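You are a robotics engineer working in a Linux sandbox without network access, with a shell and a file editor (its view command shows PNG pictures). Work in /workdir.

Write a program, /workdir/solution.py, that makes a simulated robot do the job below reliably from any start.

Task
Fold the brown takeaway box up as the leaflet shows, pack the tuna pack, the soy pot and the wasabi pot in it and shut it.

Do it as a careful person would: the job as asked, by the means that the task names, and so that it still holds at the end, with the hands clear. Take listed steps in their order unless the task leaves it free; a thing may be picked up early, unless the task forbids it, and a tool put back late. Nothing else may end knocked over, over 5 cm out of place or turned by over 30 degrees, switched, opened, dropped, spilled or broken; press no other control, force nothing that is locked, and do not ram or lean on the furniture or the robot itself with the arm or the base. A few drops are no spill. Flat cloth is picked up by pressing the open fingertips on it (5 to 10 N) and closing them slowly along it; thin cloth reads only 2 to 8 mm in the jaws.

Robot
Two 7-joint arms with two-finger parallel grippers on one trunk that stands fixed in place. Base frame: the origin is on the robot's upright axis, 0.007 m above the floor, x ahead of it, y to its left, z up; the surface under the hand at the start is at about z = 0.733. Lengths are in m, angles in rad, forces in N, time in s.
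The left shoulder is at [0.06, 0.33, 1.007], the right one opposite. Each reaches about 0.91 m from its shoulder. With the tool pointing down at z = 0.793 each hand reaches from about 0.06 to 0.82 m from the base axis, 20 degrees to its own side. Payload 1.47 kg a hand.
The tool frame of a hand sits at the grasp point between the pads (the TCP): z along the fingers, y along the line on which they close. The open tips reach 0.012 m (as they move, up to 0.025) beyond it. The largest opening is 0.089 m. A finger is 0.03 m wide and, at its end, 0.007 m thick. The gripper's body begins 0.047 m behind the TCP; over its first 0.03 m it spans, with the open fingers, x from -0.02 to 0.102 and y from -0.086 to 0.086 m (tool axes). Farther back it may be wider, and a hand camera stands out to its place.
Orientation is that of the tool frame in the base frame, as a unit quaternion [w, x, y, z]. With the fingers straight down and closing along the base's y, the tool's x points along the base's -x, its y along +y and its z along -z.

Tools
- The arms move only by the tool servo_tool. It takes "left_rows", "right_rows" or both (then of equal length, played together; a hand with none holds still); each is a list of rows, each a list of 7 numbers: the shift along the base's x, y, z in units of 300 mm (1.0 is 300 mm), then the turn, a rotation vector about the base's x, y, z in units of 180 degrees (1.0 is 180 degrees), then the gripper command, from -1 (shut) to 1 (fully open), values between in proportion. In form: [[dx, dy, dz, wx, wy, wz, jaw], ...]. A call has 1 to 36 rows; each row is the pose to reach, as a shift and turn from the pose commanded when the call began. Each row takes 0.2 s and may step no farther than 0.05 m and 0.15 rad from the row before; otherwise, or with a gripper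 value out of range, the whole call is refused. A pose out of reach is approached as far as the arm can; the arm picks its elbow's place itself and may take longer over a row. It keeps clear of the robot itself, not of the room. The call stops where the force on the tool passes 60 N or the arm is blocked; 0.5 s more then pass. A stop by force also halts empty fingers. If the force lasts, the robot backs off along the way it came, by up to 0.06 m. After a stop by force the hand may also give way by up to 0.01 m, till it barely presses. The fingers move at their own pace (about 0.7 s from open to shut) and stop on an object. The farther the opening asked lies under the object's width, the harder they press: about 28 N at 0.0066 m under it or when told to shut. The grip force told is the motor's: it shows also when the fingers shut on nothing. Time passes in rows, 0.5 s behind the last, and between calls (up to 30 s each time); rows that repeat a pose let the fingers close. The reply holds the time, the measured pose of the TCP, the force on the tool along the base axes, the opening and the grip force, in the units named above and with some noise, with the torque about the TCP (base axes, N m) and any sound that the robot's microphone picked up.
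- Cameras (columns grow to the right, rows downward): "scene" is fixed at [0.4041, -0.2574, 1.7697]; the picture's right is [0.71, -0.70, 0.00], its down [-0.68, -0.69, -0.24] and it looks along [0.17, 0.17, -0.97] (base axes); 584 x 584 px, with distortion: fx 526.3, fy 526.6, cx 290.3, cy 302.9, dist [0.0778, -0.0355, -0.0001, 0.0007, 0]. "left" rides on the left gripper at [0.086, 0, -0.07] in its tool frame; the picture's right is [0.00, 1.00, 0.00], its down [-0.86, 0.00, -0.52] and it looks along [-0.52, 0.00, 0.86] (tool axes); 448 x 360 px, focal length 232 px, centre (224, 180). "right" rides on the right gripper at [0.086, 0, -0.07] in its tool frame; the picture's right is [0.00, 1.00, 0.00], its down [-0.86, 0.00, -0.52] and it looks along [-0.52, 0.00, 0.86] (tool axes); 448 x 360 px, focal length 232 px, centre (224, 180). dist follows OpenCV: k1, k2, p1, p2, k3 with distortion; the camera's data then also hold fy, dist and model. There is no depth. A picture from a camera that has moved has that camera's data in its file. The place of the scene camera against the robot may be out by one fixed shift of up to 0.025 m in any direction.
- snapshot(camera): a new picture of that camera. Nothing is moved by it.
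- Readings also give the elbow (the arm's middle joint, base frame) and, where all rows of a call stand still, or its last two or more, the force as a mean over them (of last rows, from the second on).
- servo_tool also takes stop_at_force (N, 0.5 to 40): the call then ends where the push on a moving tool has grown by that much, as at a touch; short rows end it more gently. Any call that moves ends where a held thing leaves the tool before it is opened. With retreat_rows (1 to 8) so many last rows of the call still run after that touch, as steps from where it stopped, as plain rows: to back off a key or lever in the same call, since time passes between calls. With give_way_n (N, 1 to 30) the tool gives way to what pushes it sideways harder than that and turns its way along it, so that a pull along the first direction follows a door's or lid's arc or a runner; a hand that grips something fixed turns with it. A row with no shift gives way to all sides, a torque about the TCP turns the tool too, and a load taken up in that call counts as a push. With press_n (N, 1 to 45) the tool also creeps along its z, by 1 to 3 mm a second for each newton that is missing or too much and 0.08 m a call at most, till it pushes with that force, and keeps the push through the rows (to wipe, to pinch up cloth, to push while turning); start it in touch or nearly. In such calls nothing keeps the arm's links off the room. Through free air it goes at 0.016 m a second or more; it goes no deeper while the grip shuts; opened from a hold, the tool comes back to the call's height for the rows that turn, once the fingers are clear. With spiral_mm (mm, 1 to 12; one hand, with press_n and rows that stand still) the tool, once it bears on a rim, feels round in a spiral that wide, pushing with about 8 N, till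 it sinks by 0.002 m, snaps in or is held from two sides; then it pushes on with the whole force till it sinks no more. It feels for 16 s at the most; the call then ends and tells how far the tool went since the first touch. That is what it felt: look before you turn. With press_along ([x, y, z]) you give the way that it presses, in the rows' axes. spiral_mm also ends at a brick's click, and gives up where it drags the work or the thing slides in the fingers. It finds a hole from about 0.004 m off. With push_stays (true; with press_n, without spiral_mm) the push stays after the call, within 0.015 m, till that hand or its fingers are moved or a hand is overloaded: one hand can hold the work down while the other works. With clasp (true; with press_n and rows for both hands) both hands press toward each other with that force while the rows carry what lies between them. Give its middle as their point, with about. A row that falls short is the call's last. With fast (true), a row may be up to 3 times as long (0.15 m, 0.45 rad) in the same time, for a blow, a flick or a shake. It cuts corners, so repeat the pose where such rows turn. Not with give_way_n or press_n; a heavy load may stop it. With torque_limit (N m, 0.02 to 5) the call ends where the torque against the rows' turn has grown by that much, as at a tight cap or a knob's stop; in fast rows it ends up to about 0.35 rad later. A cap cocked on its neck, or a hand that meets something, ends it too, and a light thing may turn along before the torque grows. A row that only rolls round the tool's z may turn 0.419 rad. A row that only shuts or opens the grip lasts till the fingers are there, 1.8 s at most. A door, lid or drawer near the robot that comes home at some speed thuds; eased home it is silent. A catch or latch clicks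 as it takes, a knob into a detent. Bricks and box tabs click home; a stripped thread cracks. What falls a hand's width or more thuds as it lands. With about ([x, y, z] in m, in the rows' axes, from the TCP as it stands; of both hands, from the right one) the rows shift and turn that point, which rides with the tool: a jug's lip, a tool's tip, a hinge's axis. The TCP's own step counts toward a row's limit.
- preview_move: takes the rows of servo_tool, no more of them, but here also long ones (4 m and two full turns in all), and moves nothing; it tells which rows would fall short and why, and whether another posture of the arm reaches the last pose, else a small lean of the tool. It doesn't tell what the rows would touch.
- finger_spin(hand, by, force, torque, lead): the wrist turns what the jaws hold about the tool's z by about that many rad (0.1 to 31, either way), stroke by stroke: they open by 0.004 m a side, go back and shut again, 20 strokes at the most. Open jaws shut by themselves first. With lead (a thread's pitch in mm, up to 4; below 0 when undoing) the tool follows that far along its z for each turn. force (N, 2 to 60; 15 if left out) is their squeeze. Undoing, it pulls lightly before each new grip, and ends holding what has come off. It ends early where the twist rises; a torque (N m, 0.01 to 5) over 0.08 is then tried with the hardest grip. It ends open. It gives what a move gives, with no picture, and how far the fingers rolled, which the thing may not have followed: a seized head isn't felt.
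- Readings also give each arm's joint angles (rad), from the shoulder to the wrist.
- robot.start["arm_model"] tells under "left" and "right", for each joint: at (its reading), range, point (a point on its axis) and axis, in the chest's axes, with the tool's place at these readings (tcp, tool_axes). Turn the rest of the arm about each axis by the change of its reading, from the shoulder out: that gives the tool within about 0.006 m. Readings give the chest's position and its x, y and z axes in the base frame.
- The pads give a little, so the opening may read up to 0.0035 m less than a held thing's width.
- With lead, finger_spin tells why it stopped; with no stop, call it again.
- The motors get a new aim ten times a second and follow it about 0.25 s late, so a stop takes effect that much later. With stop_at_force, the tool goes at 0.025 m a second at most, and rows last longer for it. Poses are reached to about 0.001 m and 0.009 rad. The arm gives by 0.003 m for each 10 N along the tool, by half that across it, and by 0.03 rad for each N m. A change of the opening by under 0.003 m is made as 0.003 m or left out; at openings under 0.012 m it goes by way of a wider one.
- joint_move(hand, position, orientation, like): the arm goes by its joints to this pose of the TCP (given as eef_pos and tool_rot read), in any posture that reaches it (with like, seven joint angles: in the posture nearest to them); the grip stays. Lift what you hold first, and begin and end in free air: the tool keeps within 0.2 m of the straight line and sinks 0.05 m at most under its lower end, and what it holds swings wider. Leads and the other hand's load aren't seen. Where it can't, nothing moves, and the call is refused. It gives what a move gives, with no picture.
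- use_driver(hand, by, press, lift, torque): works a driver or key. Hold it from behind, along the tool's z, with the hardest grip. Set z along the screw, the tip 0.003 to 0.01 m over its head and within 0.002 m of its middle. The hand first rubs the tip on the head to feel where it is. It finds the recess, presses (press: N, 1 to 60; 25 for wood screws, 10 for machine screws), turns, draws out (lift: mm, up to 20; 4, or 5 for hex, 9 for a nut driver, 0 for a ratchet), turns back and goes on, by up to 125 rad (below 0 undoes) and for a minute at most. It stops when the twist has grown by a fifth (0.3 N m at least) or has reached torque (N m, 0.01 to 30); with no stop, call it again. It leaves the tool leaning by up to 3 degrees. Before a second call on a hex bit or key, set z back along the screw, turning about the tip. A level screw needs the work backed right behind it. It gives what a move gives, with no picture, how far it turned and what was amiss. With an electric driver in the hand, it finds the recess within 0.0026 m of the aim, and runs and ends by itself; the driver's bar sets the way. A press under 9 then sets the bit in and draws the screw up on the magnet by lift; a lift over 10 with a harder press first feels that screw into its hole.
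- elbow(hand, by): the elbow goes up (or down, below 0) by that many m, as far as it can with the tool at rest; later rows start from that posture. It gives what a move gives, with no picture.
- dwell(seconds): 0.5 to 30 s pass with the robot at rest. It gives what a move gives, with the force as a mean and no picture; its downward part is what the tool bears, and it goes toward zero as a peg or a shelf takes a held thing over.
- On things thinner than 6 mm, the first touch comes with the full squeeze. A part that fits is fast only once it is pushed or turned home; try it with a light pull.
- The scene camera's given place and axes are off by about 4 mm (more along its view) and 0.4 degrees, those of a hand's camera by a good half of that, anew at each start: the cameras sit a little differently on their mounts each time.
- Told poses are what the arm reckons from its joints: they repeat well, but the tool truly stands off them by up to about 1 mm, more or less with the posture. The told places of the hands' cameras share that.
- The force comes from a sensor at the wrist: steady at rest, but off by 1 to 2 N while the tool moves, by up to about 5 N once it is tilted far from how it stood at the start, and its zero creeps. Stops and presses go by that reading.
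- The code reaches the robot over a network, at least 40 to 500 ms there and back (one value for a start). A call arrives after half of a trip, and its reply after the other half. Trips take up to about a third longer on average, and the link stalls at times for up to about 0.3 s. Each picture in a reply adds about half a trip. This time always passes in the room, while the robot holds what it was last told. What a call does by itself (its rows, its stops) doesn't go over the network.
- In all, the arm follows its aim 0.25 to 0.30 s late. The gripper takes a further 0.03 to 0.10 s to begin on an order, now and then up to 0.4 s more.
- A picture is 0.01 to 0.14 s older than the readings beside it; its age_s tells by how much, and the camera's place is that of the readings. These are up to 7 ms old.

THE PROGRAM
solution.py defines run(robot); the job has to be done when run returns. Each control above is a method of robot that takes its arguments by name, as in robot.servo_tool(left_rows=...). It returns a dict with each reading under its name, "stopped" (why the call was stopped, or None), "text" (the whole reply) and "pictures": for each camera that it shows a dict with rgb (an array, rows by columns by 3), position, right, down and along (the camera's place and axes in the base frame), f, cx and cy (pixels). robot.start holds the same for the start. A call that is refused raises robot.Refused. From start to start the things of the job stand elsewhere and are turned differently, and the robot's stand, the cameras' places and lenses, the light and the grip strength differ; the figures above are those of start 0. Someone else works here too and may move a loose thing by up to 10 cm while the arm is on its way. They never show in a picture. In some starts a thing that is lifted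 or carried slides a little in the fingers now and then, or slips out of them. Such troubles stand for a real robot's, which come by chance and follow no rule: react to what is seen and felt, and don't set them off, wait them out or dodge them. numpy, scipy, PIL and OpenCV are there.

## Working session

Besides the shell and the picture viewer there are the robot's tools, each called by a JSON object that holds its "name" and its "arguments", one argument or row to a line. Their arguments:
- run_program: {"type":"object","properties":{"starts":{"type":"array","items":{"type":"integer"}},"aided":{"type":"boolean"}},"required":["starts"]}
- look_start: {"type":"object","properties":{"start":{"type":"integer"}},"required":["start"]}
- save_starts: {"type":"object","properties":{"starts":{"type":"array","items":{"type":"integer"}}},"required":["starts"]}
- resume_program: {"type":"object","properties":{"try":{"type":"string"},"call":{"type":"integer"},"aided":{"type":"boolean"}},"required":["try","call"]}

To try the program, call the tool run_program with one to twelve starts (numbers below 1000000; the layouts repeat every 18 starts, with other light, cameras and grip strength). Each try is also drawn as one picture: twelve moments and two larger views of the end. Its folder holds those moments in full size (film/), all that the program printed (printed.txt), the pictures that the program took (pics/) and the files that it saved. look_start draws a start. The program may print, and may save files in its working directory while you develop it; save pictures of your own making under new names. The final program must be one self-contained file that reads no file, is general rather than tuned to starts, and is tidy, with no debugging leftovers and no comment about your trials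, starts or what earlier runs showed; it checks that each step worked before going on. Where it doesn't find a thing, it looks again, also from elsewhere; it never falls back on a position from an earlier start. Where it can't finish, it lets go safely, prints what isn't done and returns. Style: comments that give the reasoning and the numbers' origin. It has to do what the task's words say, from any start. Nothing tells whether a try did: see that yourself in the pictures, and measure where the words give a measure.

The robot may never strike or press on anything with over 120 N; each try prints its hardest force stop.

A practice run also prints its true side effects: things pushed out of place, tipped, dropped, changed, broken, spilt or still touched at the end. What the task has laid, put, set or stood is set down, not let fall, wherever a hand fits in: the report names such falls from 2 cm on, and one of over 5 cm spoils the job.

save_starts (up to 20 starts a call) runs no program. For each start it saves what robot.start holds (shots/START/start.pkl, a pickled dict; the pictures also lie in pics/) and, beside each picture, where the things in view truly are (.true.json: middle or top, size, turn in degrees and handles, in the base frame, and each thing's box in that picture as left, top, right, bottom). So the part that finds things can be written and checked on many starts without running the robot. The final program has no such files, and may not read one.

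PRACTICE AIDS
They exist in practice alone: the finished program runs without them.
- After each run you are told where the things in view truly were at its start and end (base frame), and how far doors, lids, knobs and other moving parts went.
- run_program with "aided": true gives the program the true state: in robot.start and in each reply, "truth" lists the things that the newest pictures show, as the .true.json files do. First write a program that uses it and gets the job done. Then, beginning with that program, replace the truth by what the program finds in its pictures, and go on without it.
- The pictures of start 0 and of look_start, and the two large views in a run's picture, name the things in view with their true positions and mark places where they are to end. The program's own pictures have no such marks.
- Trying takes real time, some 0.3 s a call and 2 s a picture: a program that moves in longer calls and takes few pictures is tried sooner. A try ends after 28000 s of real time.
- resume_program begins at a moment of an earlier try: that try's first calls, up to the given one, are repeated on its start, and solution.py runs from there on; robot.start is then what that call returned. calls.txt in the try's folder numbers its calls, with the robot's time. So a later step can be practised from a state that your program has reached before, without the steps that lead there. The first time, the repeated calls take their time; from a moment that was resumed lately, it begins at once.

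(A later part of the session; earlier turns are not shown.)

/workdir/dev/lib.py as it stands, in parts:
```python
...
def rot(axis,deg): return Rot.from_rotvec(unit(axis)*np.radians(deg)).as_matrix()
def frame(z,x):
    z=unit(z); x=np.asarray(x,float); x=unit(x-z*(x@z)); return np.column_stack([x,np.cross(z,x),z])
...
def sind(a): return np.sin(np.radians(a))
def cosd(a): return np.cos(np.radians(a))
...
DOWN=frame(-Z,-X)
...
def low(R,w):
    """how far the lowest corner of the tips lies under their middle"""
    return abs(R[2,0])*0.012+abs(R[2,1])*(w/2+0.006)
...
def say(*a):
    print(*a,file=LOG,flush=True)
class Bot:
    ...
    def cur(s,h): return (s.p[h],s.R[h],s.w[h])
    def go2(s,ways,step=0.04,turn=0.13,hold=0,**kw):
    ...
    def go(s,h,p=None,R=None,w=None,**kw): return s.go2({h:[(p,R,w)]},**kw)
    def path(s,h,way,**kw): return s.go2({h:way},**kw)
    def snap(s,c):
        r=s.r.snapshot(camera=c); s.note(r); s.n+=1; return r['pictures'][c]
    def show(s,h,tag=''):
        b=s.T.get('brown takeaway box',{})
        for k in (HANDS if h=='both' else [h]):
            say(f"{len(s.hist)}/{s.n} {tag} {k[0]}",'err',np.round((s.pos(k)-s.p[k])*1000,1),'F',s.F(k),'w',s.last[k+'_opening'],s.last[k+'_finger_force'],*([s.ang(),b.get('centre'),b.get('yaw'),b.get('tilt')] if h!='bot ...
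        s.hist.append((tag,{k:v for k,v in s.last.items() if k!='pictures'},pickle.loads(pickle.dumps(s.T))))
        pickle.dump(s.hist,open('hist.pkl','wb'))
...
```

View /workdir/start0/pics/000_scene.png

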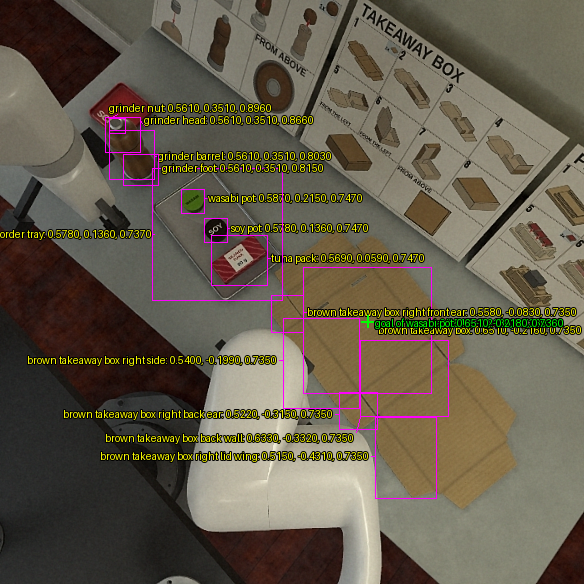

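View /workdir/v/leaf.png

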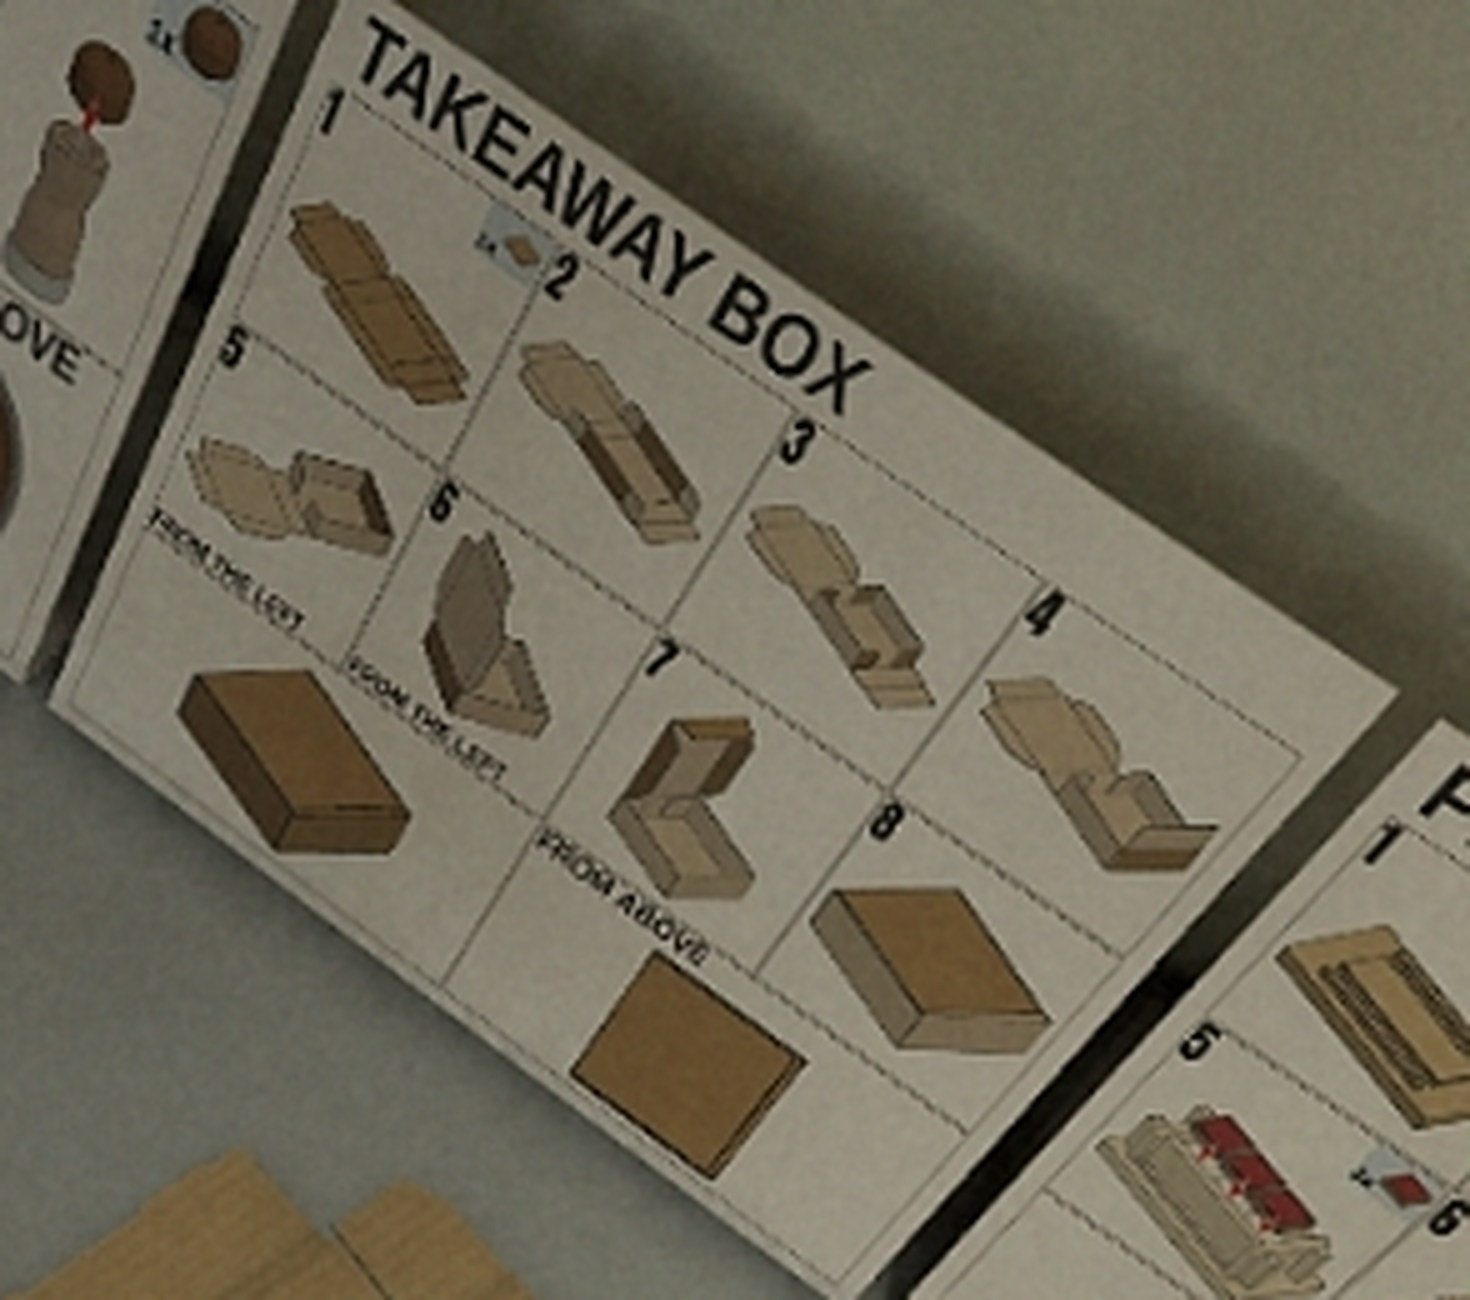

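View /workdir/v/scenes0.png

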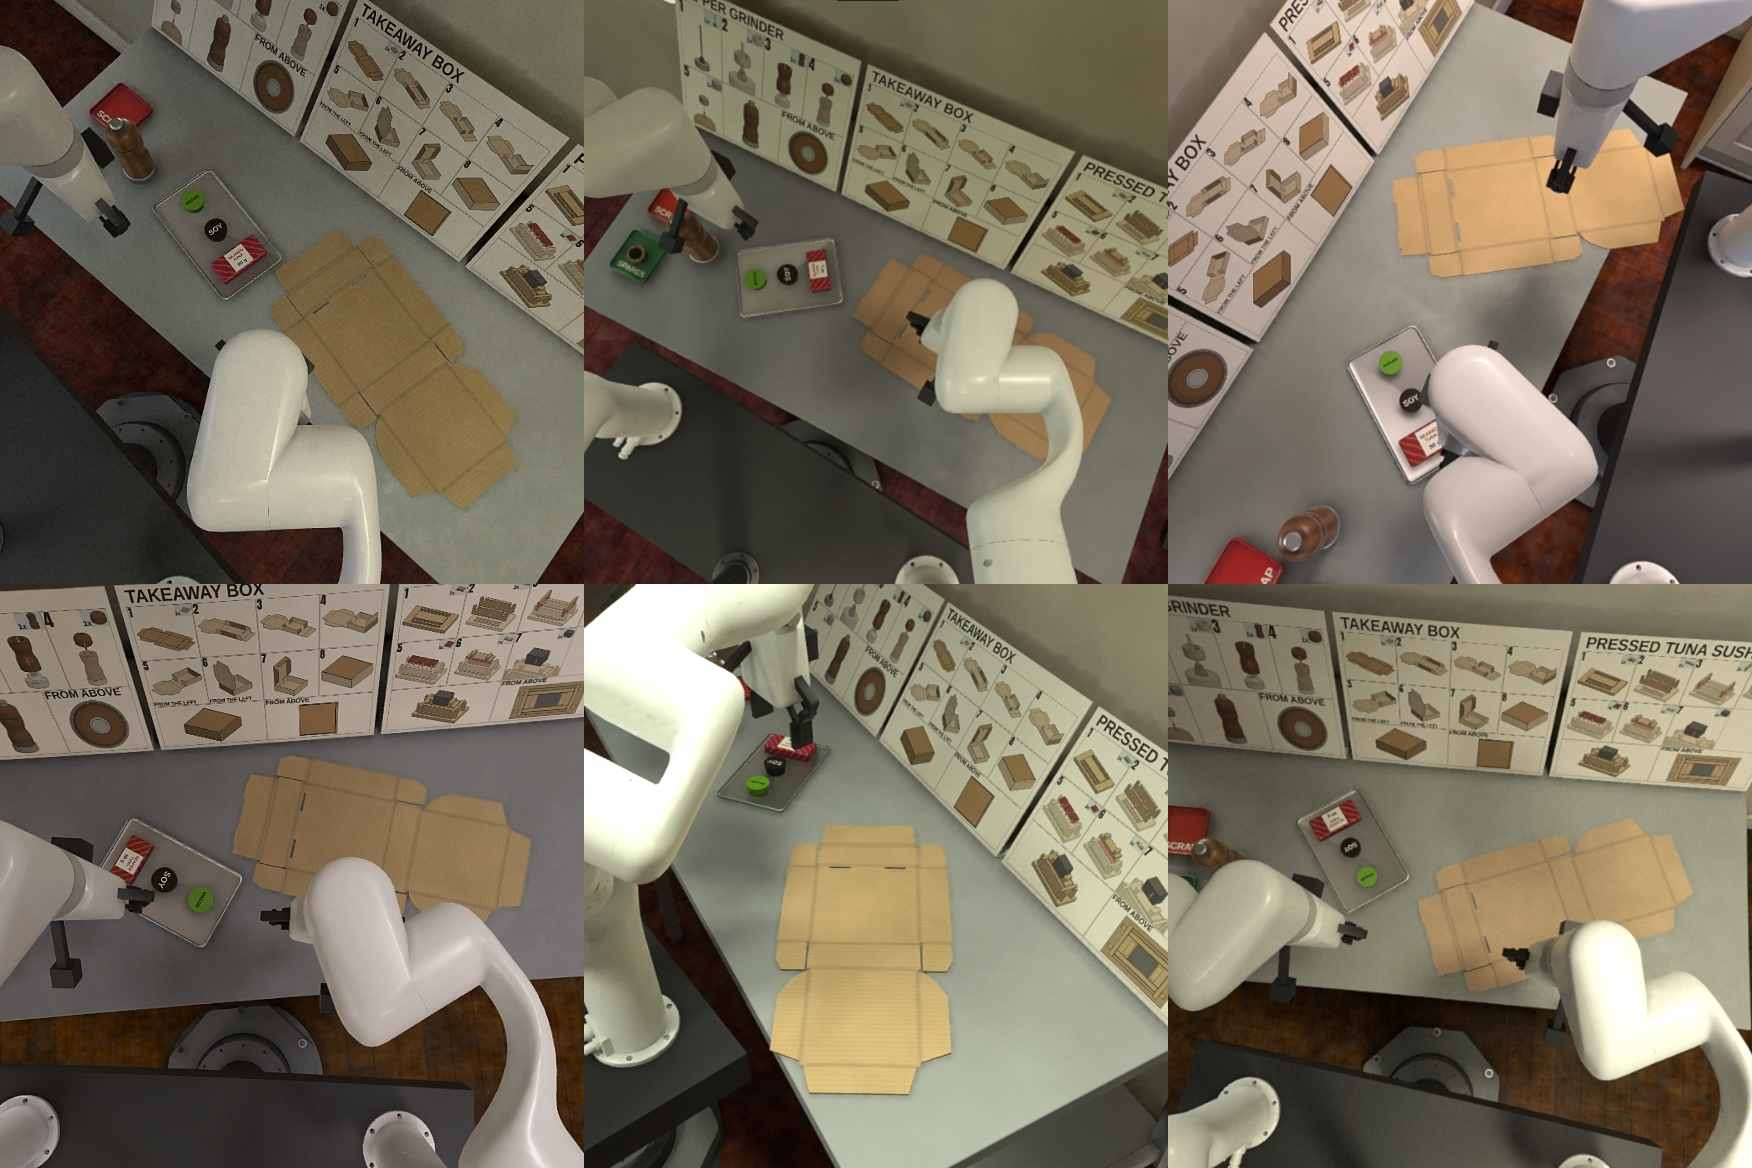

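View /workdir/v/rect.png

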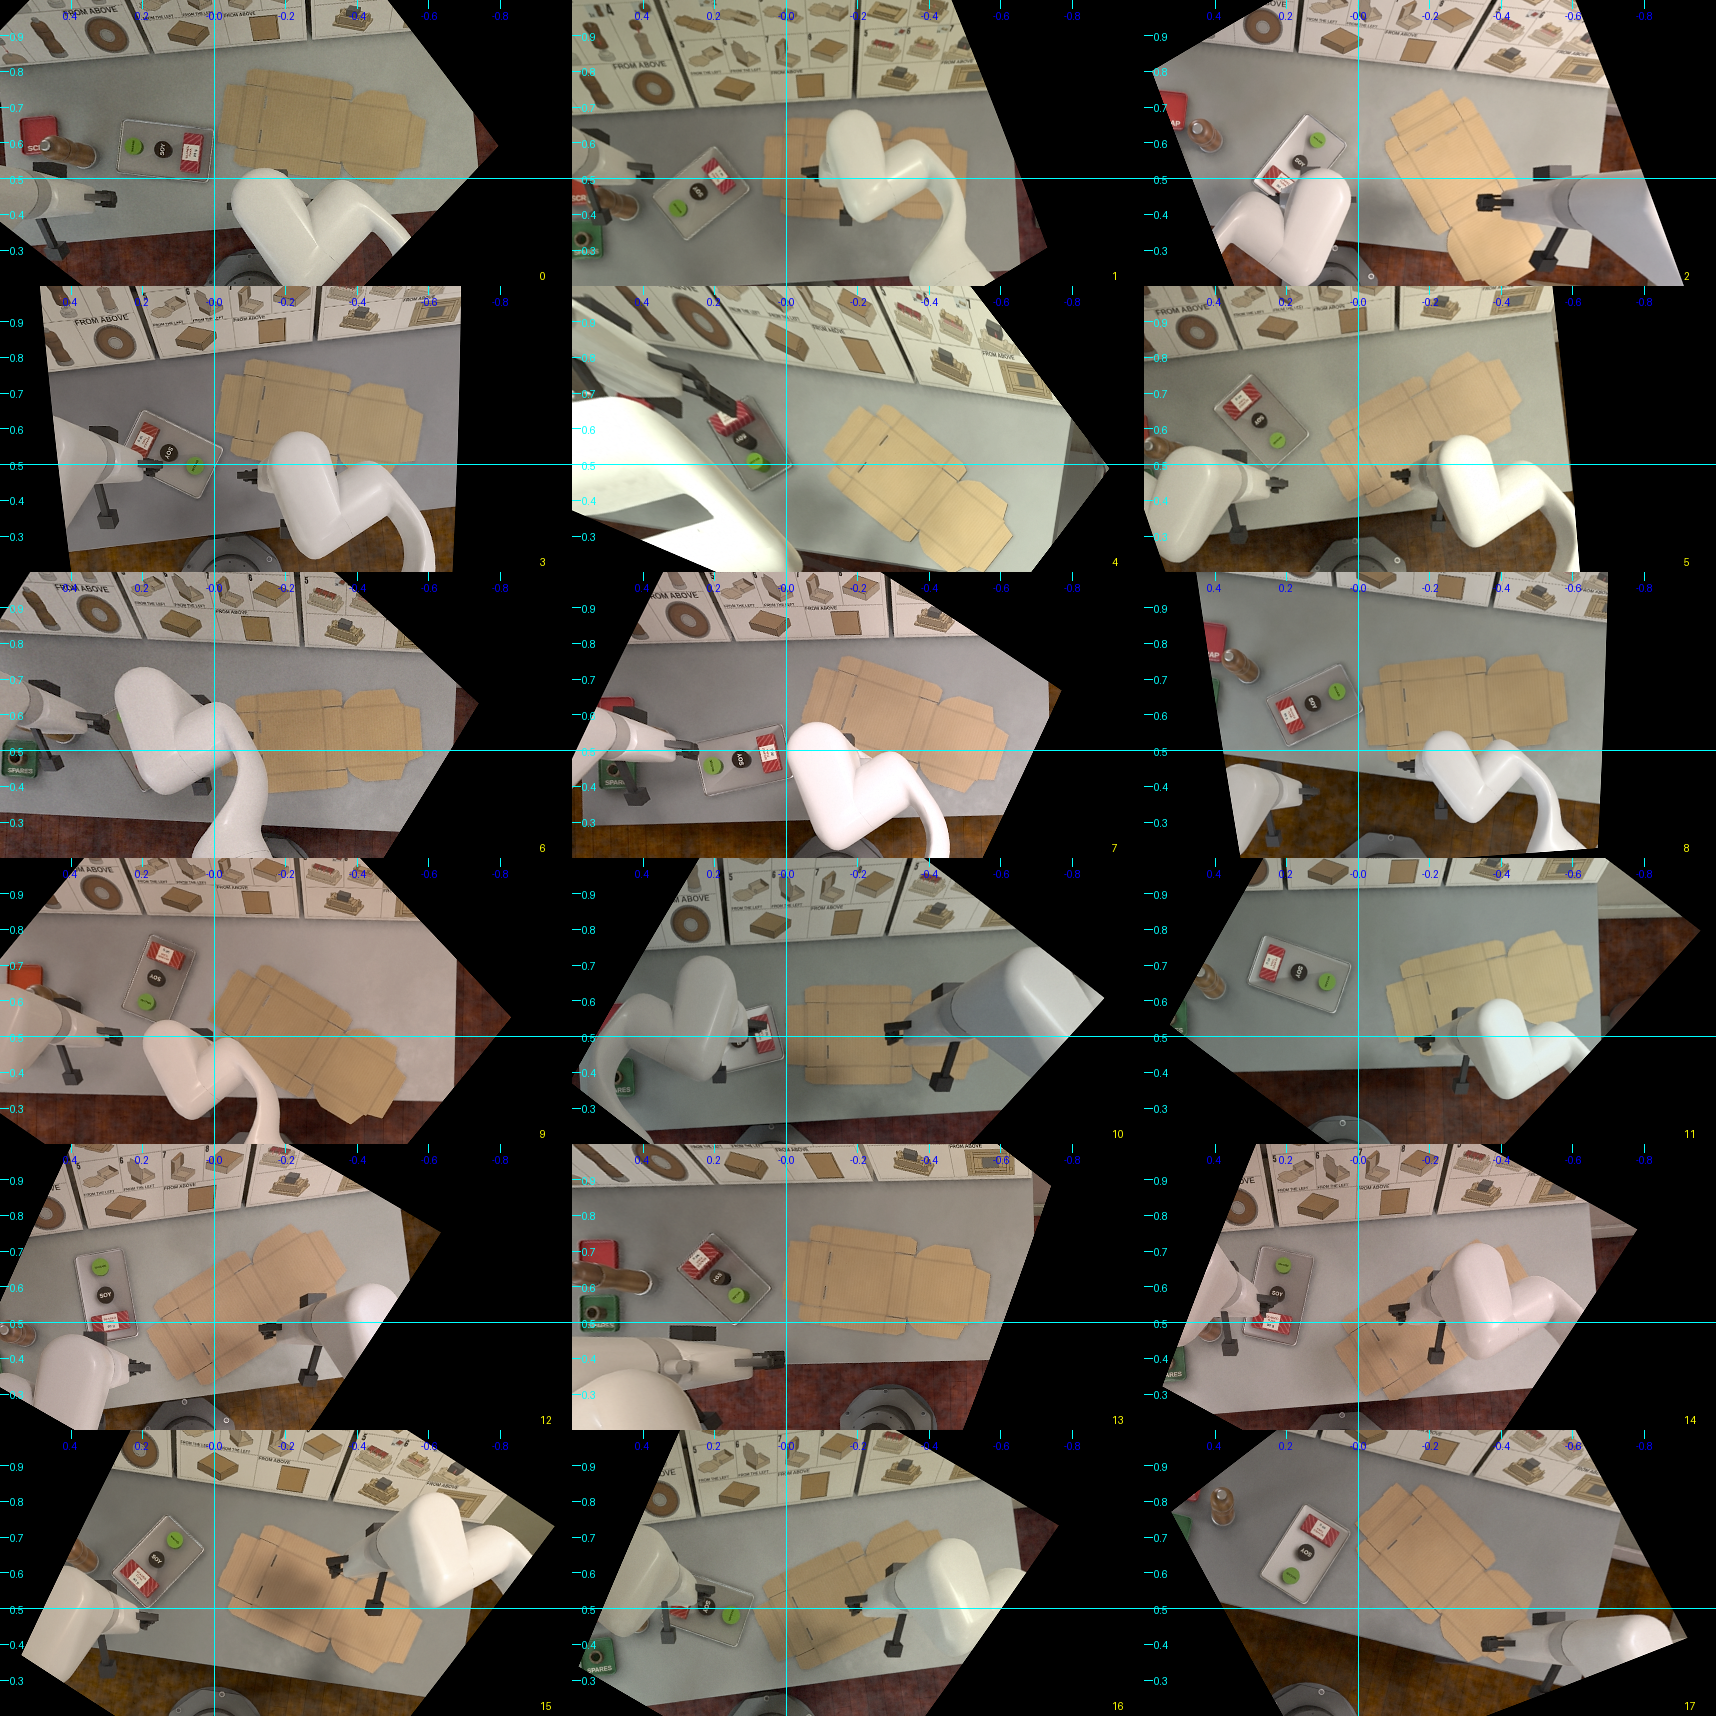

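```bash
cd /workdir && cat tab2.py && python3 tab2.py; python3 -c "
import json
d=json.load(open('shots/1/pics/000_scene.true.json'))
for t in (d if isinstance(d,list) else d.get('things',d)): print(t)
"
```

```text
import json,pickle,numpy as np
from collections import defaultdict
D=defaultdict(list)
for i in range(18):
    T={}
    for c in ['scene','left','right']:
        for t in json.load(open(f'shots/{i}/pics/000_{c}.true.json'))['things']:
            T[t['name']]=t
    b=T['brown takeaway box']; c=np.array(b['centre']); a=np.radians(b['yaw'])
    R=np.array([[np.cos(a),-np.sin(a),0],[np.sin(a),np.cos(a),0],[0,0,1]])
    for n,t in T.items():
        if 'pivot' in t and 'box' in n:
            D[n].append(np.r_[R.T@(np.array(t['pivot'])-c),R.T@(np.array(t['centre'])-c),R.T@np.array(t['axis']),R.T@(np.array(t.get('handles',[c])[0])-c),t['now'],t['shut_open']])
np.set_printoptions(precision=4,suppress=True,linewidth=200)
for n,v in D.items():
    v=np.array(v);print(n,len(v),'\n   ',v.mean(0),'\n   ',v.std(0))
brown takeaway box right side 18 
    [ 0.0863  0.0001  0.      0.1121  0.0001  0.      0.0002 -1.0008  0.      0.      0.      0.      0.     90.      0.    ] 
    [0.0004 0.0006 0.     0.0004 0.0007 0.     0.0051 0.0031 0.     0.     0.     0.     0.     0.     0.    ]
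brown takeaway box right back ear 15 
    [ 0.1126  0.0884  0.      0.1117  0.117   0.0001  1.0011  0.0006  0.      0.1074  0.1386  0.0001  0.1    90.      0.    ] 
    [0.0006 0.0007 0.     0.0007 0.0007 0.0002 0.0029 0.0054 0.     0.0008 0.0008 0.0002 0.     0.     0.    ]
brown takeaway box right front ear 15 
    [ 0.1128 -0.0879  0.      0.112  -0.1173  0.0001 -1.0008 -0.0006  0.      0.1078 -0.14    0.0001  0.     90.      0.    ] 
    [0.0005 0.0007 0.     0.0006 0.0008 0.0002 0.0032 0.0054 0.     0.0006 0.0007 0.0002 0.     0.     0.    ]
brown takeaway box right lid wing 7 
    [ 0.082   0.2293  0.0001  0.1017  0.2326  0.0001  0.0002 -1.0005  0.      0.1169  0.2443  0.0001  0.     90.      0.    ] 
    [0.0015 0.0008 0.0003 0.0015 0.0008 0.0003 0.0058 0.0033 0.     0.0015 0.0008 0.0003 0.     0.     0.    ]
brown takeaway box back wall 15 
    [-0.0004  0.0916  0.     -0.0003  0.1174  0.0001  1.0011  0.0006  0.      0.      0.      0.      0.0267 90.      0.    ] 
    [0.0006 0.0004 0.     0.0009 0.0004 0.0002 0.0029 0.0054 0.     0.     0.     0.     0.0442 0.     0.    ]
brown takeaway box front wall 14 
    [-0.     -0.0915  0.      0.0001 -0.1173  0.0001 -1.0005  0.0001  0.      0.      0.      0.      0.1    90.      0.    ] 
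    [0.0006 0.0004 0.     0.0008 0.0004 0.0003 0.0032 0.0054 0.     0.     0.     0.     0.     0.     0.    ]
brown takeaway box wall top 13 
    [ 0.0001 -0.1426  0.0001  0.0001 -0.146   0.0001 -1.0009  0.0003  0.      0.      0.      0.      0.     90.      0.    ] 
    [0.0007 0.0004 0.0003 0.0006 0.0005 0.0003 0.0031 0.005  0.     0.     0.     0.     0.     0.     0.    ]
brown takeaway box lid 4 
    [ 0.0009  0.1427  0.      0.001   0.2293  0.      1.0005 -0.004   0.      0.      0.      0.      0.     90.      0.    ] 
    [0.0004 0.0002 0.     0.0003 0.0003 0.     0.0033 0.0035 0.     0.     0.     0.     0.     0.     0.    ]
brown takeaway box inner wall 7 
    [ 0.0005 -0.1494  0.      0.0004 -0.1746  0.     -1.0011 -0.0014  0.      0.0005 -0.1918  0.      0.     90.      0.    ] 
    [0.0003 0.0005 0.     0.0004 0.0003 0.     0.0029 0.0042 0.     0.0005 0.0005 0.     0.     0.     0.    ]
brown takeaway box left side 5 
    [-0.0865  0.0002  0.     -0.1124  0.0002  0.      0.0008  1.0002  0.      0.      0.      0.      0.     90.      0.    ] 
    [0.0005 0.0004 0.     0.0003 0.0009 0.     0.0066 0.0025 0.     0.     0.     0.     0.     0.     0.    ]
brown takeaway box left front ear 3 
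    [-0.1126 -0.088   0.     -0.112  -0.1172  0.     -0.9996  0.0016  0.     -0.1015 -0.1398  0.      0.     90.      0.    ] 
    [0.0001 0.0003 0.     0.0003 0.0003 0.     0.0035 0.0017 0.     0.0004 0.0003 0.     0.     0.     0.    ]
brown takeaway box left back ear 3 
    [-0.1124  0.0887  0.     -0.1115  0.1172  0.      0.9995 -0.0046  0.     -0.1012  0.1392  0.      0.1    90.      0.    ] 
    [0.0004 0.0002 0.     0.0004 0.0005 0.     0.0033 0.0039 0.     0.0003 0.0005 0.     0.     0.     0.    ]
brown takeaway box left lid wing 2 
    [-0.0809  0.23    0.     -0.1008  0.2329  0.      0.0022  1.0011  0.     -0.1158  0.2449  0.      0.     90.      0.    ] 
    [0.0004 0.0002 0.     0.0003 0.0003 0.     0.0022 0.003  0.     0.0001 0.0002 0.     0.     0.     0.    ]
brown takeaway box lid flap 1 
    [ 0.0014  0.3154  0.      0.0014  0.3366  0.      1.0041  0.      0.      0.0014  0.3507  0.      0.     90.      0.    ] 
    [0. 0. 0. 0. 0. 0. 0. 0. 0. 0. 0. 0. 0. 0. 0.]
{'name': 'brown takeaway box', 'centre': [0.523, -0.13, 0.746], 'size': [0.173, 0.183, 0.003], 'yaw': 177.0, 'tilt': 0, 'foot_top_z': [0.744, 0.747], 'box': [307, 280, 371, 372]}
{'name': 'tuna pack', 'centre': [0.501, 0.191, 0.758], 'size': [0.095, 0.046, 0.02], 'yaw': 39.0, 'tilt': 0, 'foot_top_z': [0.748, 0.768], 'box': [222, 249, 247, 293]}
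{'name': 'brown takeaway box inside', 'top': [0.523, -0.132, 0.747], 'size': [0.146, 0.146], 'yaw': 177.0}
{'name': 'soy pot', 'centre': [0.457, 0.244, 0.759], 'size': [0.048, 0.048, 0.021], 'yaw': 39.0, 'tilt': 0, 'foot_top_z': [0.748, 0.769], 'box': [193, 264, 214, 286]}
{'name': 'wasabi pot', 'centre': [0.412, 0.3, 0.759], 'size': [0.048, 0.048, 0.021], 'yaw': 39.0, 'tilt': 0, 'foot_top_z': [0.748, 0.769], 'box': [161, 269, 183, 291]}
{'name': 'grinder nut', 'centre': [0.415, 0.442, 0.911], 'size': [0.025, 0.024, 0.016], 'yaw': -87.0, 'tilt': 0, 'foot_top_z': [0.902, 0.919], 'box': [85, 215, 101, 227]}
{'name': 'grinder head', 'centre': [0.415, 0.442, 0.88], 'size': [0.061, 0.061, 0.044], 'yaw': -87.0, 'tilt': 0, 'foot_top_z': [0.858, 0.902], 'box': [82, 211, 117, 243]}
{'name': 'brown takeaway box right side', 'centre': [0.411, -0.125, 0.746], 'moves': 'turns', 'axis': [0.05, 1.0, 0.0], 'pivot': [0.437, -0.126, 0.746], 'now': 0.0, 'shut_open': [90.0, 0.0], 'box': [296, 344, 355, 402]}
{'name': 'grinder barrel', 'centre': [0.415, 0.442, 0.816], 'size': [0.063, 0.063, 0.099], 'yaw': -87.0, 'tilt': 0, 'foot_top_z': [0.766, 0.866], 'box': [99, 221, 133, 261]}
{'name': 'brown takeaway box right back ear', 'centre': [0.406, -0.241, 0.746], 'handles': [[0.409, -0.263, 0.746]], 'moves': 'turns', 'axis': [-1.0, 0.05, 0.0], 'pivot': [0.407, -0.213, 0.746], 'now': 0.1, 'shut_open': [90.0, 0.0], 'box': [374, 413, 397, 420]}
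{'name': 'brown takeaway box back wall', 'centre': [0.518, -0.247, 0.746], 'moves': 'turns', 'axis': [-1.0, 0.05, 0.0], 'pivot': [0.519, -0.222, 0.746], 'now': 0.0, 'shut_open': [90.0, 0.0], 'box': [427, 331, 440, 345]}
{'name': 'brown takeaway box right front ear', 'centre': [0.417, -0.007, 0.746], 'handles': [[0.423, 0.015, 0.746]], 'moves': 'turns', 'axis': [1.0, -0.05, 0.0], 'pivot': [0.415, -0.037, 0.746], 'now': -0.0, 'shut_open': [90.0, 0.0], 'box': [276, 331, 307, 363]}
{'name': 'order tray', 'centre': [0.457, 0.244, 0.748], 'size': [0.161, 0.23, 0.008], 'yaw': 39.0, 'tilt': 0, 'foot_top_z': [0.744, 0.752], 'box': [151, 237, 259, 318]}
{'name': 'brown takeaway box front wall', 'centre': [0.529, -0.013, 0.746], 'moves': 'turns', 'axis': [1.0, -0.05, 0.0], 'pivot': [0.528, -0.039, 0.746], 'now': 0.1, 'shut_open': [90.0, 0.0], 'box': [287, 268, 348, 344]}
{'name': 'grinder foot', 'centre': [0.415, 0.442, 0.828], 'size': [0.069, 0.069, 0.168], 'yaw': -87.0, 'tilt': 0, 'foot_top_z': [0.744, 0.912], 'box': [105, 236, 137, 265]}
{'name': 'brown takeaway box wall top', 'centre': [0.531, 0.016, 0.746], 'moves': 'turns', 'axis': [1.0, -0.05, 0.0], 'pivot': [0.53, 0.012, 0.746], 'now': 0.0, 'shut_open': [90.0, 0.0], 'box': [286, 269, 328, 330]}
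```

```bash
cd /workdir && cat > kin.py <<'EOF'
import pickle,numpy as np
from scipy.spatial.transform import Rotation as Rot
from scipy.optimize import least_squares
S=pickle.load(open('/workdir/shots/1/start.pkl','rb'))
M=S['arm_model']
C=np.array(S['chest position']) if 'chest position' in S else None
def fk(h,q,pts=False):
    m=M[h]; R=np.eye(3); t=np.zeros(3); P=[]
    for j,a in zip(m['joints'],q):
        r=Rot.from_rotvec(np.array(j['axis'])/np.linalg.norm(j['axis'])*(a-j['at'])).as_matrix(); p=np.array(j['point'])
        P.append(C+t+R@p)
        t=t+R@(p-r@p); R=R@r
    p=C+t+R@np.array(m['tcp']); Rt=R@np.array(m['tool_axes']).T
    return (p,Rt,P) if pts else (p,Rt)
def ik(h,p,R,q0=None):
    m=M[h]; q0=np.array([j['at'] for j in m['joints']]) if q0 is None else q0
    lo,hi=np.array([j['range'] for j in m['joints']]).T
    def f(q):
        a,b=fk(h,q); return np.r_[a-p,0.2*Rot.from_matrix(b@R.T).as_rotvec(),1e-4*(q-q0)]
    r=least_squares(f,np.clip(q0,lo+1e-3,hi-1e-3),bounds=(lo,hi)); return r.x,np.linalg.norm(r.fun[:6])
if __name__=='__main__':
    print([k for k in S]); print(M['left'])
EOF
python3 kin.py
```

```text
['stopped', 'text', 't', 'left_eef_pos', 'left_tool_rot', 'left_ft_force', 'left_ft_torque', 'left_opening', 'left_finger_force', 'left_joint angles', 'left_elbow', 'right_eef_pos', 'right_tool_rot', 'right_ft_force', 'right_ft_torque', 'right_opening', 'right_finger_force', 'right_joint angles', 'right_elbow', 'chest position', 'chest axes', 'pictures', 'arm_model']
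{'at': [1.47445, -0.84945, -0.99815, 2.14536, -0.68207, 1.55299, -2.44957], 'range': [[-3.05433, 3.05433], [-2.02458, 2.05949], [-3.05433, 3.05433], [-0.05236, 3.15905], [-3.05433, 3.05433], [-1.65806, 3.10669], [-3.05433, 3.05433]], 'point': [[0.06, 0.33, 0.0], [0.06, 0.33, 0.0], [0.0389, 0.549, 0.1935], [0.0846, 0.5345, 0.2149], [0.3804, 0.3533, 0.269], [0.3804, 0.3533, 0.269], [0.4389, 0.3047, 0.172]], 'axis': [[0.0, 0.0, -1.0], [0.9954, 0.0961, 0.0], [0.0722, -0.7474, -0.6604], [0.4859, 0.6046, -0.6311], [-0.7704, 0.6374, 0.0174], [0.6374, 0.7705, -0.001], [0.0004, 0.001, 1.0]], 'slides': [False, False, False, False, False, False, False], 'tcp': [0.4389, 0.3046, 0.0222], 'tool_axes': [[-1.0, -0.0008, 0.0004], [-0.0008, 1.0, -0.001], [-0.0004, -0.001, -1.0]]}
```

```bash
cd /workdir && cat > kin.py <<'EOF'
import pickle,numpy as np
from scipy.spatial.transform import Rotation as Rot
from scipy.optimize import least_squares
S=pickle.load(open('/workdir/shots/1/start.pkl','rb'))
M=S['arm_model']
C=np.array(S['chest position'])
def fk(h,q,pts=False):
    m=M[h]; R=np.eye(3); t=np.zeros(3); P=[]
    for ax,at,p,a in zip(m['axis'],m['at'],m['point'],q):
        r=Rot.from_rotvec(np.array(ax)/np.linalg.norm(ax)*(a-at)).as_matrix(); p=np.array(p)
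        P.append(C+t+R@p)
        t=t+R@(p-r@p); R=R@r
    p=C+t+R@np.array(m['tcp']); Rt=R@Rot.from_matrix(np.array(m['tool_axes']).T).as_matrix()
    return (p,Rt,P) if pts else (p,Rt)
def ik(h,p,R,q0=None):
    m=M[h]; q0=np.array(m['at']) if q0 is None else np.array(q0)
    lo,hi=np.array(m['range']).T
    def f(q):
        a,b=fk(h,q); return np.r_[a-p,0.2*Rot.from_matrix(b@R.T).as_rotvec(),1e-4*(q-q0)]
    r=least_squares(f,np.clip(q0,lo+1e-3,hi-1e-3),bounds=(lo,hi)); return r.x,np.linalg.norm(r.fun[:6])
EOF
cat > t_reach.py <<'EOF'
from kin import *
import sys; sys.path.insert(0,'dev')
exec(open('dev/lib.py').read().split("LOG=")[0])
# left hand, tilted toward +y by t (pointing to -y), camera on top: least y reachable for x
for t in (0,20,35,45,55):
  row=[]
  for x in (0.40,0.45,0.5,0.55,0.6,0.65):
    R=frame([0,-sind(t),-cosd(t)],-Y); q=None
    for y in np.arange(0.1,-0.6,-0.01):
        q2,e=ik('left',at([x,y,0.735],R,0.03)[0],R,q)
        if e>5e-4: break
        q=q2
    row.append(round(y+0.01,2))
  print(t,row,np.round(q,2))
EOF
python3 t_reach.py
```

```text
0 [np.float64(-0.31), np.float64(-0.28), np.float64(-0.24), np.float64(-0.2), np.float64(-0.04), np.float64(0.0)] [ 3.05 -1.42 -1.81  1.1  -1.33  1.43 -0.59]
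20 [np.float64(-0.39), np.float64(-0.36), np.float64(-0.18), np.float64(-0.16), np.float64(-0.13), np.float64(-0.09)] [ 3.05 -1.51 -1.79  1.11 -1.21  1.12 -0.64]
35 [np.float64(-0.26), np.float64(-0.25), np.float64(-0.23), np.float64(-0.21), np.float64(-0.18), np.float64(-0.14)] [ 3.05 -1.56 -1.84  1.13 -1.03  0.84 -0.75]
45 [np.float64(-0.15), np.float64(-0.27), np.float64(-0.26), np.float64(-0.24), np.float64(-0.21), np.float64(-0.17)] [ 3.05 -1.68 -1.75  1.1  -1.01  0.74 -0.85]
55 [np.float64(-0.22), np.float64(-0.29), np.float64(-0.28), np.float64(-0.25), np.float64(-0.22), np.float64(-0.19)] [ 3.05 -1.84 -1.62  1.08 -1.03  0.68 -0.98]
```

```bash
cd /workdir && cat > t_reach.py <<'EOF'
exec(open('dev/lib.py').read().split("LOG=")[0])
SH={'left':np.array([0.06,0.33,1.007]),'right':np.array([0.06,-0.33,1.007])}
def stretch(h,p,R):
    d=p-R[:,2]*0.247-SH[h]; a=d@R[:,2]; r=np.sqrt(d@d-a*a); return np.hypot(a,r-0.076)
for az in (0,30):
 for t in (0,10,20,35,45,55):
  row=[]
  for x in (0.40,0.45,0.5,0.55,0.6,0.65,0.7):
    R=rot(Z,az)@frame([0,-sind(t),-cosd(t)],-Y)
    for y in np.arange(0.3,-0.6,-0.01):
        if stretch('left',at([x,y,0.735],R,0.03)[0],R)>0.635: break
    row.append(float(round(y+0.01,2)))
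  print(az,t,row)
EOF
python3 t_reach.py
```

```text
0 0 [-0.29, -0.26, -0.22, -0.18, -0.13, -0.06, 0.03]
0 10 [-0.34, -0.31, -0.27, -0.23, -0.17, -0.11, -0.02]
0 20 [-0.38, -0.35, -0.31, -0.27, -0.22, -0.15, -0.06]
0 35 [-0.43, -0.4, -0.36, -0.32, -0.27, -0.2, -0.12]
0 45 [-0.45, -0.42, -0.39, -0.34, -0.29, -0.23, -0.14]
0 55 [-0.46, -0.44, -0.4, -0.36, -0.31, -0.24, -0.16]
30 0 [-0.29, -0.26, -0.22, -0.18, -0.13, -0.06, 0.03]
30 10 [-0.34, -0.31, -0.28, -0.24, -0.19, -0.13, -0.06]
30 20 [-0.39, -0.36, -0.33, -0.29, -0.25, -0.2, -0.13]
30 35 [-0.44, -0.42, -0.39, -0.35, -0.31, -0.27, -0.21]
30 45 [-0.46, -0.44, -0.41, -0.38, -0.34, -0.3, -0.24]
30 55 [-0.47, -0.45, -0.42, -0.39, -0.35, -0.31, -0.26]
```

```bash
cd /workdir && cat >> dev/lib.py <<'EOF'
    def locate(s,cam=None):
        if cam: s.snap(cam)
        b=s.T['brown takeaway box']
        if not hasattr(s,'z0'): s.z0=(b['foot_top_z'][0]+b['foot_top_z'][1]+b['centre'][2])/3-0.0015
        s.c=np.array([*b['centre'][:2],s.z0]); s.Rb=rot(Z,b['yaw']-180)
    def W(s,P,R,w=0.,off=(0,0,0)): return at(s.c+s.Rb@np.asarray(P,float),s.Rb@R,w,off)
def shift(pose,d): return (pose[0]+d,)+tuple(pose[1:])
EOF
cat > dev/steps.py <<'EOF'
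RL45=frame([0,-sind(45),-cosd(45)],-Y)
def hold(B,h,x,y,R,w=0.03,depth=0.02,z=0.02):
    B.go(h,*B.W([x,y,z+low(R,w)],R,w),hold=1)
    B.go(h,B.p[h]-(z+0.01)*Z,step=0.002,stop_at_force=2)
    return B.cur(h)
def fold(B,H,n,r,peak,cam,touch,d=0.016,tag=''):
    H=np.array([*H,0.]); n=np.array(n,float); nw=B.Rb@n
    R=frame(-Z*cosd(8)-n*sind(8),cam); w=0.03; off=(0,np.sign(R[:,1]@n)*w/2,0)
    dz=0
    def P(s,z): return B.W(H+n*s+Z*(z+dz),R,w,off)
    B.path('right',[P(r+0.006,0.07),P(r+0.006,0.006)],hold=2); p=B.p['right']
    B.go('right',p-0.02*Z,step=0.001,stop_at_force=2); dz=0.006+B.p['right'][2]-p[2]
    say('dz',dz)
    def L(d): return shift(touch,-0.02*Z+nw*d*0.7+B.Rb@[-0.002,0.003,0])
    def A(a,d): return P(r*cosd(a)+0.0015*sind(a)-d,r*sind(a))
    B.go2({'left':[L(0),L(d)],'right':[A(0,0),A(0,d)]},step=0.004,hold=2); B.show('both',tag+' push')
    aa=[4,8,12,16,20,25,30]
    B.go2({'left':[L(d)]*len(aa),'right':[A(a,d) for a in aa]},step=0.004,hold=1); B.show('both',tag+' 30')
    q=0.72*r
    def O(a): return P(q*cosd(a)+0.0015*sind(a),0.0015+q*sind(a)-0.0015*cosd(a))
    B.go2({'left':[L(0.004)],'right':[O(90)]},step=0.005,hold=1); B.show('both',tag+' 90')
    aa=np.linspace(90,peak,10)
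    B.go2({'right':[O(a) for a in aa]},step=0.006,hold=2); B.show('both',tag+' peak')
    B.go2({'left':[L(0)],'right':[O(a) for a in aa[::-2]]+[P(0.03,q)]},step=0.012,hold=2); B.show('both',tag+' rest')
    B.go('right',*P(0.03,0.08))
EOF
cat > dev/e5.py <<'EOF'
def run(robot):
    B=Bot(robot); B.locate()
    RR=frame(-Z,-Y)
    B.go2({'left':[B.W([0.03,-0.1,0.15],RL45,0.03)],'right':[B.W([-0.13,-0.25,0.15],RR,0.03)]})
    t=hold(B,'left',0.06,-0.215,RL45)
    fold(B,(-0.082,-0.225),-X,0.042,176,-Y,t,tag='near wing')
    B.snap('right')
    B.go2({'left':[shift(t,0.03*Z),B.W([0,-0.15,0.04],RL45,0.03)],'right':[B.W([-0.1,-0.3,0.1],RR,0.03),B.W([0,-0.37,0.1],DOWN,0.03)]}); B.locate()
    t=hold(B,'left',0.0,-0.20,RL45)
    fold(B,(0,-0.3155),-Y,0.0425,176,-X,t,tag='flap')
    B.snap('right');B.snap('scene');B.show('right')
EOF
cat dev/lib.py dev/steps.py dev/e5.py > solution.py
```

```text
(no output)
```

{"name": "run_program", "arguments": {
  "starts": [1],
  "aided": true
}}

```text
start 1: the program ran to its end; ended at 47 s after 25 calls; force stops 0; side effects: none; picture: runs/016_start1/film.png
truly, at the start (base frame, m): brown takeaway box middle [0.523, -0.13, 0.746], turned 177.0 degrees; tuna pack middle [0.501, 0.191, 0.758], turned 39.0 degrees; brown takeaway box inside top [0.523, -0.132, 0.747], turned 177.0 degrees; soy pot middle [0.457, 0.244, 0.759], turned 39.0 degrees; wasabi pot middle [0.412, 0.3, 0.759], turned 39.0 degrees; grinder nut middle [0.415, 0.442, 0.911], turned -87.0 degrees; grinder head middle [0.415, 0.442, 0.88], turned -87.0 degrees; brown takeaway box right side middle [0.411, -0.125, 0.746], turned to 0.0 degrees (shut 90.0, open 0.0); grinder barrel middle [0.415, 0.442, 0.816], turned -87.0 degrees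; brown takeaway box right back ear middle [0.406, -0.241, 0.746], turned to 0.1 degrees (shut 90.0, open 0.0); brown takeaway box back wall middle [0.518, -0.247, 0.746], turned to 0.0 degrees (shut 90.0, open 0.0); brown takeaway box right front ear middle [0.417, -0.007, 0.746], turned to -0.0 degrees (shut 90.0, open 0.0); order tray middle [0.457, 0.244, 0.748], turned 39.0 degrees; brown takeaway box front wall middle [0.529, -0.013, 0.746], turned to 0.1 degrees (shut 90.0, open 0.0); grinder foot middle [0.415, 0.442, 0.828], turned -87.0 degrees; brown takeaway box wall top middle [0.531, 0.016, 0.746], turned to 0.0 degrees (shut 90.0, open 0.0)
truly, at the end (base frame, m): brown takeaway box middle [0.525, -0.119, 0.746], turned 177.0 degrees; tuna pack middle [0.501, 0.191, 0.758], turned 39.0 degrees; brown takeaway box inside top [0.524, -0.121, 0.748], turned 177.0 degrees; soy pot middle [0.457, 0.244, 0.759], turned 39.0 degrees; wasabi pot middle [0.412, 0.3, 0.759], turned 39.0 degrees; brown takeaway box back wall middle [0.519, -0.236, 0.746], turned to -0.0 degrees (shut 90.0, open 0.0); brown takeaway box left back ear middle [0.63, -0.242, 0.746], turned to 0.1 degrees (shut 90.0, open 0.0); brown takeaway box lid flap middle [0.507, -0.455, 0.746], turned to -0.0 degrees (shut 90.0, open 0.0); brown takeaway box left side middle [0.637, -0.125, 0.746], turned to -0.0 degrees (shut 90.0, open 0.0); brown takeaway box right back ear middle [0.407, -0.23, 0.746], turned to 0.1 degrees (shut 90.0, open 0.0); brown takeaway box lid middle [0.513, -0.348, 0.746], turned to 0.0 degrees (shut 90.0, open 0.0); brown takeaway box left lid wing middle [0.614, -0.357, 0.746], turned to 0.0 degrees (shut 90.0, open 0.0); brown takeaway box right side middle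 [0.413, -0.113, 0.746], turned to 0.0 degrees (shut 90.0, open 0.0); brown takeaway box right lid wing middle [0.411, -0.346, 0.746], turned to 0.0 degrees (shut 90.0, open 0.0); brown takeaway box front wall middle [0.531, -0.002, 0.746], turned to 0.1 degrees (shut 90.0, open 0.0); brown takeaway box left front ear middle [0.642, -0.008, 0.746], turned to 0.0 degrees (shut 90.0, open 0.0)
truly, parts that move: brown takeaway box right side turns from 90 (shut) to 0 (open) degrees: 0 at the start, 0 to 0 on the way, 0 at the end; brown takeaway box right back ear turns from 90 (shut) to 0 (open) degrees: 0.1 at the start, 0.1 to 0.1 on the way, 0.1 at the end; brown takeaway box back wall turns from 90 (shut) to 0 (open) degrees: 0 at the start, 0 to 0 on the way, -0 at the end; brown takeaway box right front ear turns from 90 (shut) to 0 (open) degrees: -0 at the start, -0 to -0 on the way, -0 at the end; brown takeaway box front wall turns from 90 (shut) to 0 (open) degrees: 0.1 at the start, 0.1 to 0.1 on the way, 0.1 at the end; brown takeaway box wall top turns from 90 (shut) to 0 (open) degrees: 0 at the start, 0 to 0 on the way, 0 at the end; brown takeaway box right lid wing turns from 90 (shut) to 0 (open) degrees: 0 at the start, 0 to 0 on the way, 0 at the end; brown takeaway box left side turns from 90 (shut) to 0 (open) degrees: 0 at the start, 0 to 0 on the way, -0 at the end
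```

```bash
cd /workdir && cat > L <<'EOF'
#!/bin/bash
d=$(ls -d runs/* | tail -1); echo $d; cat $d/log.txt | cut -c1-${1:-220}
EOF
chmod +x L; ./L
```

```text
runs/016_start1
   ! 1 ['right hand out of reach, approached as far as the arm can: row 11 (row 11: joint 2, 7 at its end (1 is at the shoulder); short by 0.009 m and 0.052 rad)']
   ! 2 ['left hand out of reach, approached as far as the arm can: row 4 (row 4: joint 1 at its end (1 is at the shoulder); short by 0.023 m and 0.035 rad)']
   ! 4 ['right hand out of reach, approached as far as the arm can: row 1 (row 1: joint 2, 7 at its end (1 is at the shoulder); short by 0.025 m and 0.105 rad)']
   ! 5 ['right hand out of reach, approached as far as the arm can: row 10 (row 10: joint 2, 7 at its end (1 is at the shoulder); short by 0.003 m and 0.0 rad)']
dz -0.0017000000000000348
   ! 6 ['right hand out of reach, approached as far as the arm can: row 2 (row 2: joint 2, 7 at its end (1 is at the shoulder); short by 0.006 m and 0.017 rad)']
0/6 near wing push l err [0. 0. 0.] F [0.4 0.1 2.3] w 0.0304 0.1
0/6 near wing push r err [0. 0. 0.] F [ 0.   0.  -0.1] w 0.0304 0.0  [0.523, -0.13, 0.746] 177.0 0
   ! 7 ['right hand out of reach, approached as far as the arm can: row 1 (row 1: joint 2, 7 at its end (1 is at the shoulder); short by 0.003 m and 0.017 rad)']
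1/7 near wing 30 l err [0. 0. 0.] F [0.3 0.2 2.5] w 0.0304 0.0
1/7 near wing 30 r err [0. 0. 0.] F [-0.1  0.   0. ] w 0.0304 0.1  [0.523, -0.13, 0.746] 177.0 0
   ! 8 ['right hand out of reach, approached as far as the arm can: row 1 (row 1: joint 2, 7 at its end (1 is at the shoulder); short by 0.004 m and 0.017 rad)']
2/8 near wing 90 l err [0. 0. 0.] F [0.2 0.2 2.3] w 0.0304 0.1
2/8 near wing 90 r err [0. 0. 0.] F [0.  0.  0.1] w 0.0304 0.0  [0.523, -0.13, 0.746] 177.0 0
   ! 9 ['right hand out of reach, approached as far as the arm can: row 1 (row 1: joint 2, 7 at its end (1 is at the shoulder); short by 0.005 m and 0.017 rad)']
3/9 near wing peak l err [ 0.  -0.1  0.1] F [0.4 0.2 2.4] w 0.0304 0.0
3/9 near wing peak r err [0. 0. 0.] F [-0.1  0.   0. ] w 0.0304 0.1  [0.523, -0.13, 0.746] 177.0 0
   ! 10 ['right hand out of reach, approached as far as the arm can: row 1 (row 1: joint 2, 7 at its end (1 is at the shoulder); short by 0.011 m and 0.035 rad)']
4/10 near wing rest l err [0. 0. 0.] F [0.3 0.2 2.5] w 0.0304 0.1
4/10 near wing rest r err [0. 0. 0.] F [0. 0. 0.] w 0.0304 0.0  [0.523, -0.13, 0.746] 177.0 0
   ! 11 ['right hand out of reach, approached as far as the arm can: row 1 (row 1: joint 2, 7 at its end (1 is at the shoulder); short by 0.021 m and 0.105 rad)']
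   ! 13 ['right hand out of reach, approached as far as the arm can: row 1 (row 1: joint 2, 7 at its end (1 is at the shoulder); short by 0.032 m and 0.087 rad)']
   ! 14 ['left hand out of reach, approached as far as the arm can: row 1 (row 1: joint 1 at its end (1 is at the shoulder); short by 0.038 m and 0.052 rad)']
dz 0.0007189588061616847
   ! 18 ['left hand out of reach, approached as far as the arm can: row 8 (row 8: joint 1 at its end (1 is at the shoulder); short by 0.003 m and 0.0 rad)']
5/18 flap push l err [0. 0. 0.] F [0.3 0.1 2.2] w 0.0304 0.1
5/18 flap push r err [0. 0. 0.] F [-0.4 -0.2  0.1] w 0.0304 0.2  [0.524, -0.123, 0.746] 177.0 0
   ! 19 ['left hand out of reach, approached as far as the arm can: row 1 (row 1: joint 1 at its end (1 is at the shoulder); short by 0.004 m and 0.0 rad)']
6/19 flap 30 l err [0. 0. 0.] F [ 0.6 -0.3  2.3] w 0.0304 0.0
6/19 flap 30 r err [0. 0. 0.] F [-0.3  0.  -0.1] w 0.0304 0.1  [0.525, -0.12, 0.746] 177.0 0
7/20 flap 90 l err [ 2.2  1.6 -0.1] F [0.4 0.  2.4] w 0.0304 0.1
7/20 flap 90 r err [-0.1  0.8  0.2] F [-0.1  0.  -0.1] w 0.0304 0.2  [0.525, -0.119, 0.746] 177.0 0
8/21 flap peak l err [ 2.2  1.7 -0.1] F [0.3 0.2 2.4] w 0.0304 0.0
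8/21 flap peak r err [ 0.3  1.  -0.1] F [0.  0.1 0. ] w 0.0304 0.0  [0.525, -0.119, 0.746] 177.0 0
9/22 flap rest l err [ 1.2  2.1 -0.4] F [0.4 0.1 2.4] w 0.0304 0.0
9/22 flap rest r err [-0.   0.5  0. ] F [-0.2  0.3 -0.2] w 0.0304 0.1  [0.525, -0.119, 0.746] 177.0 0
10/25  r err [-0.2  1.  -0.2] F [-0.1  0.1 -0.1] w 0.0304 0.0  [0.525, -0.119, 0.746] 177.0 0
```

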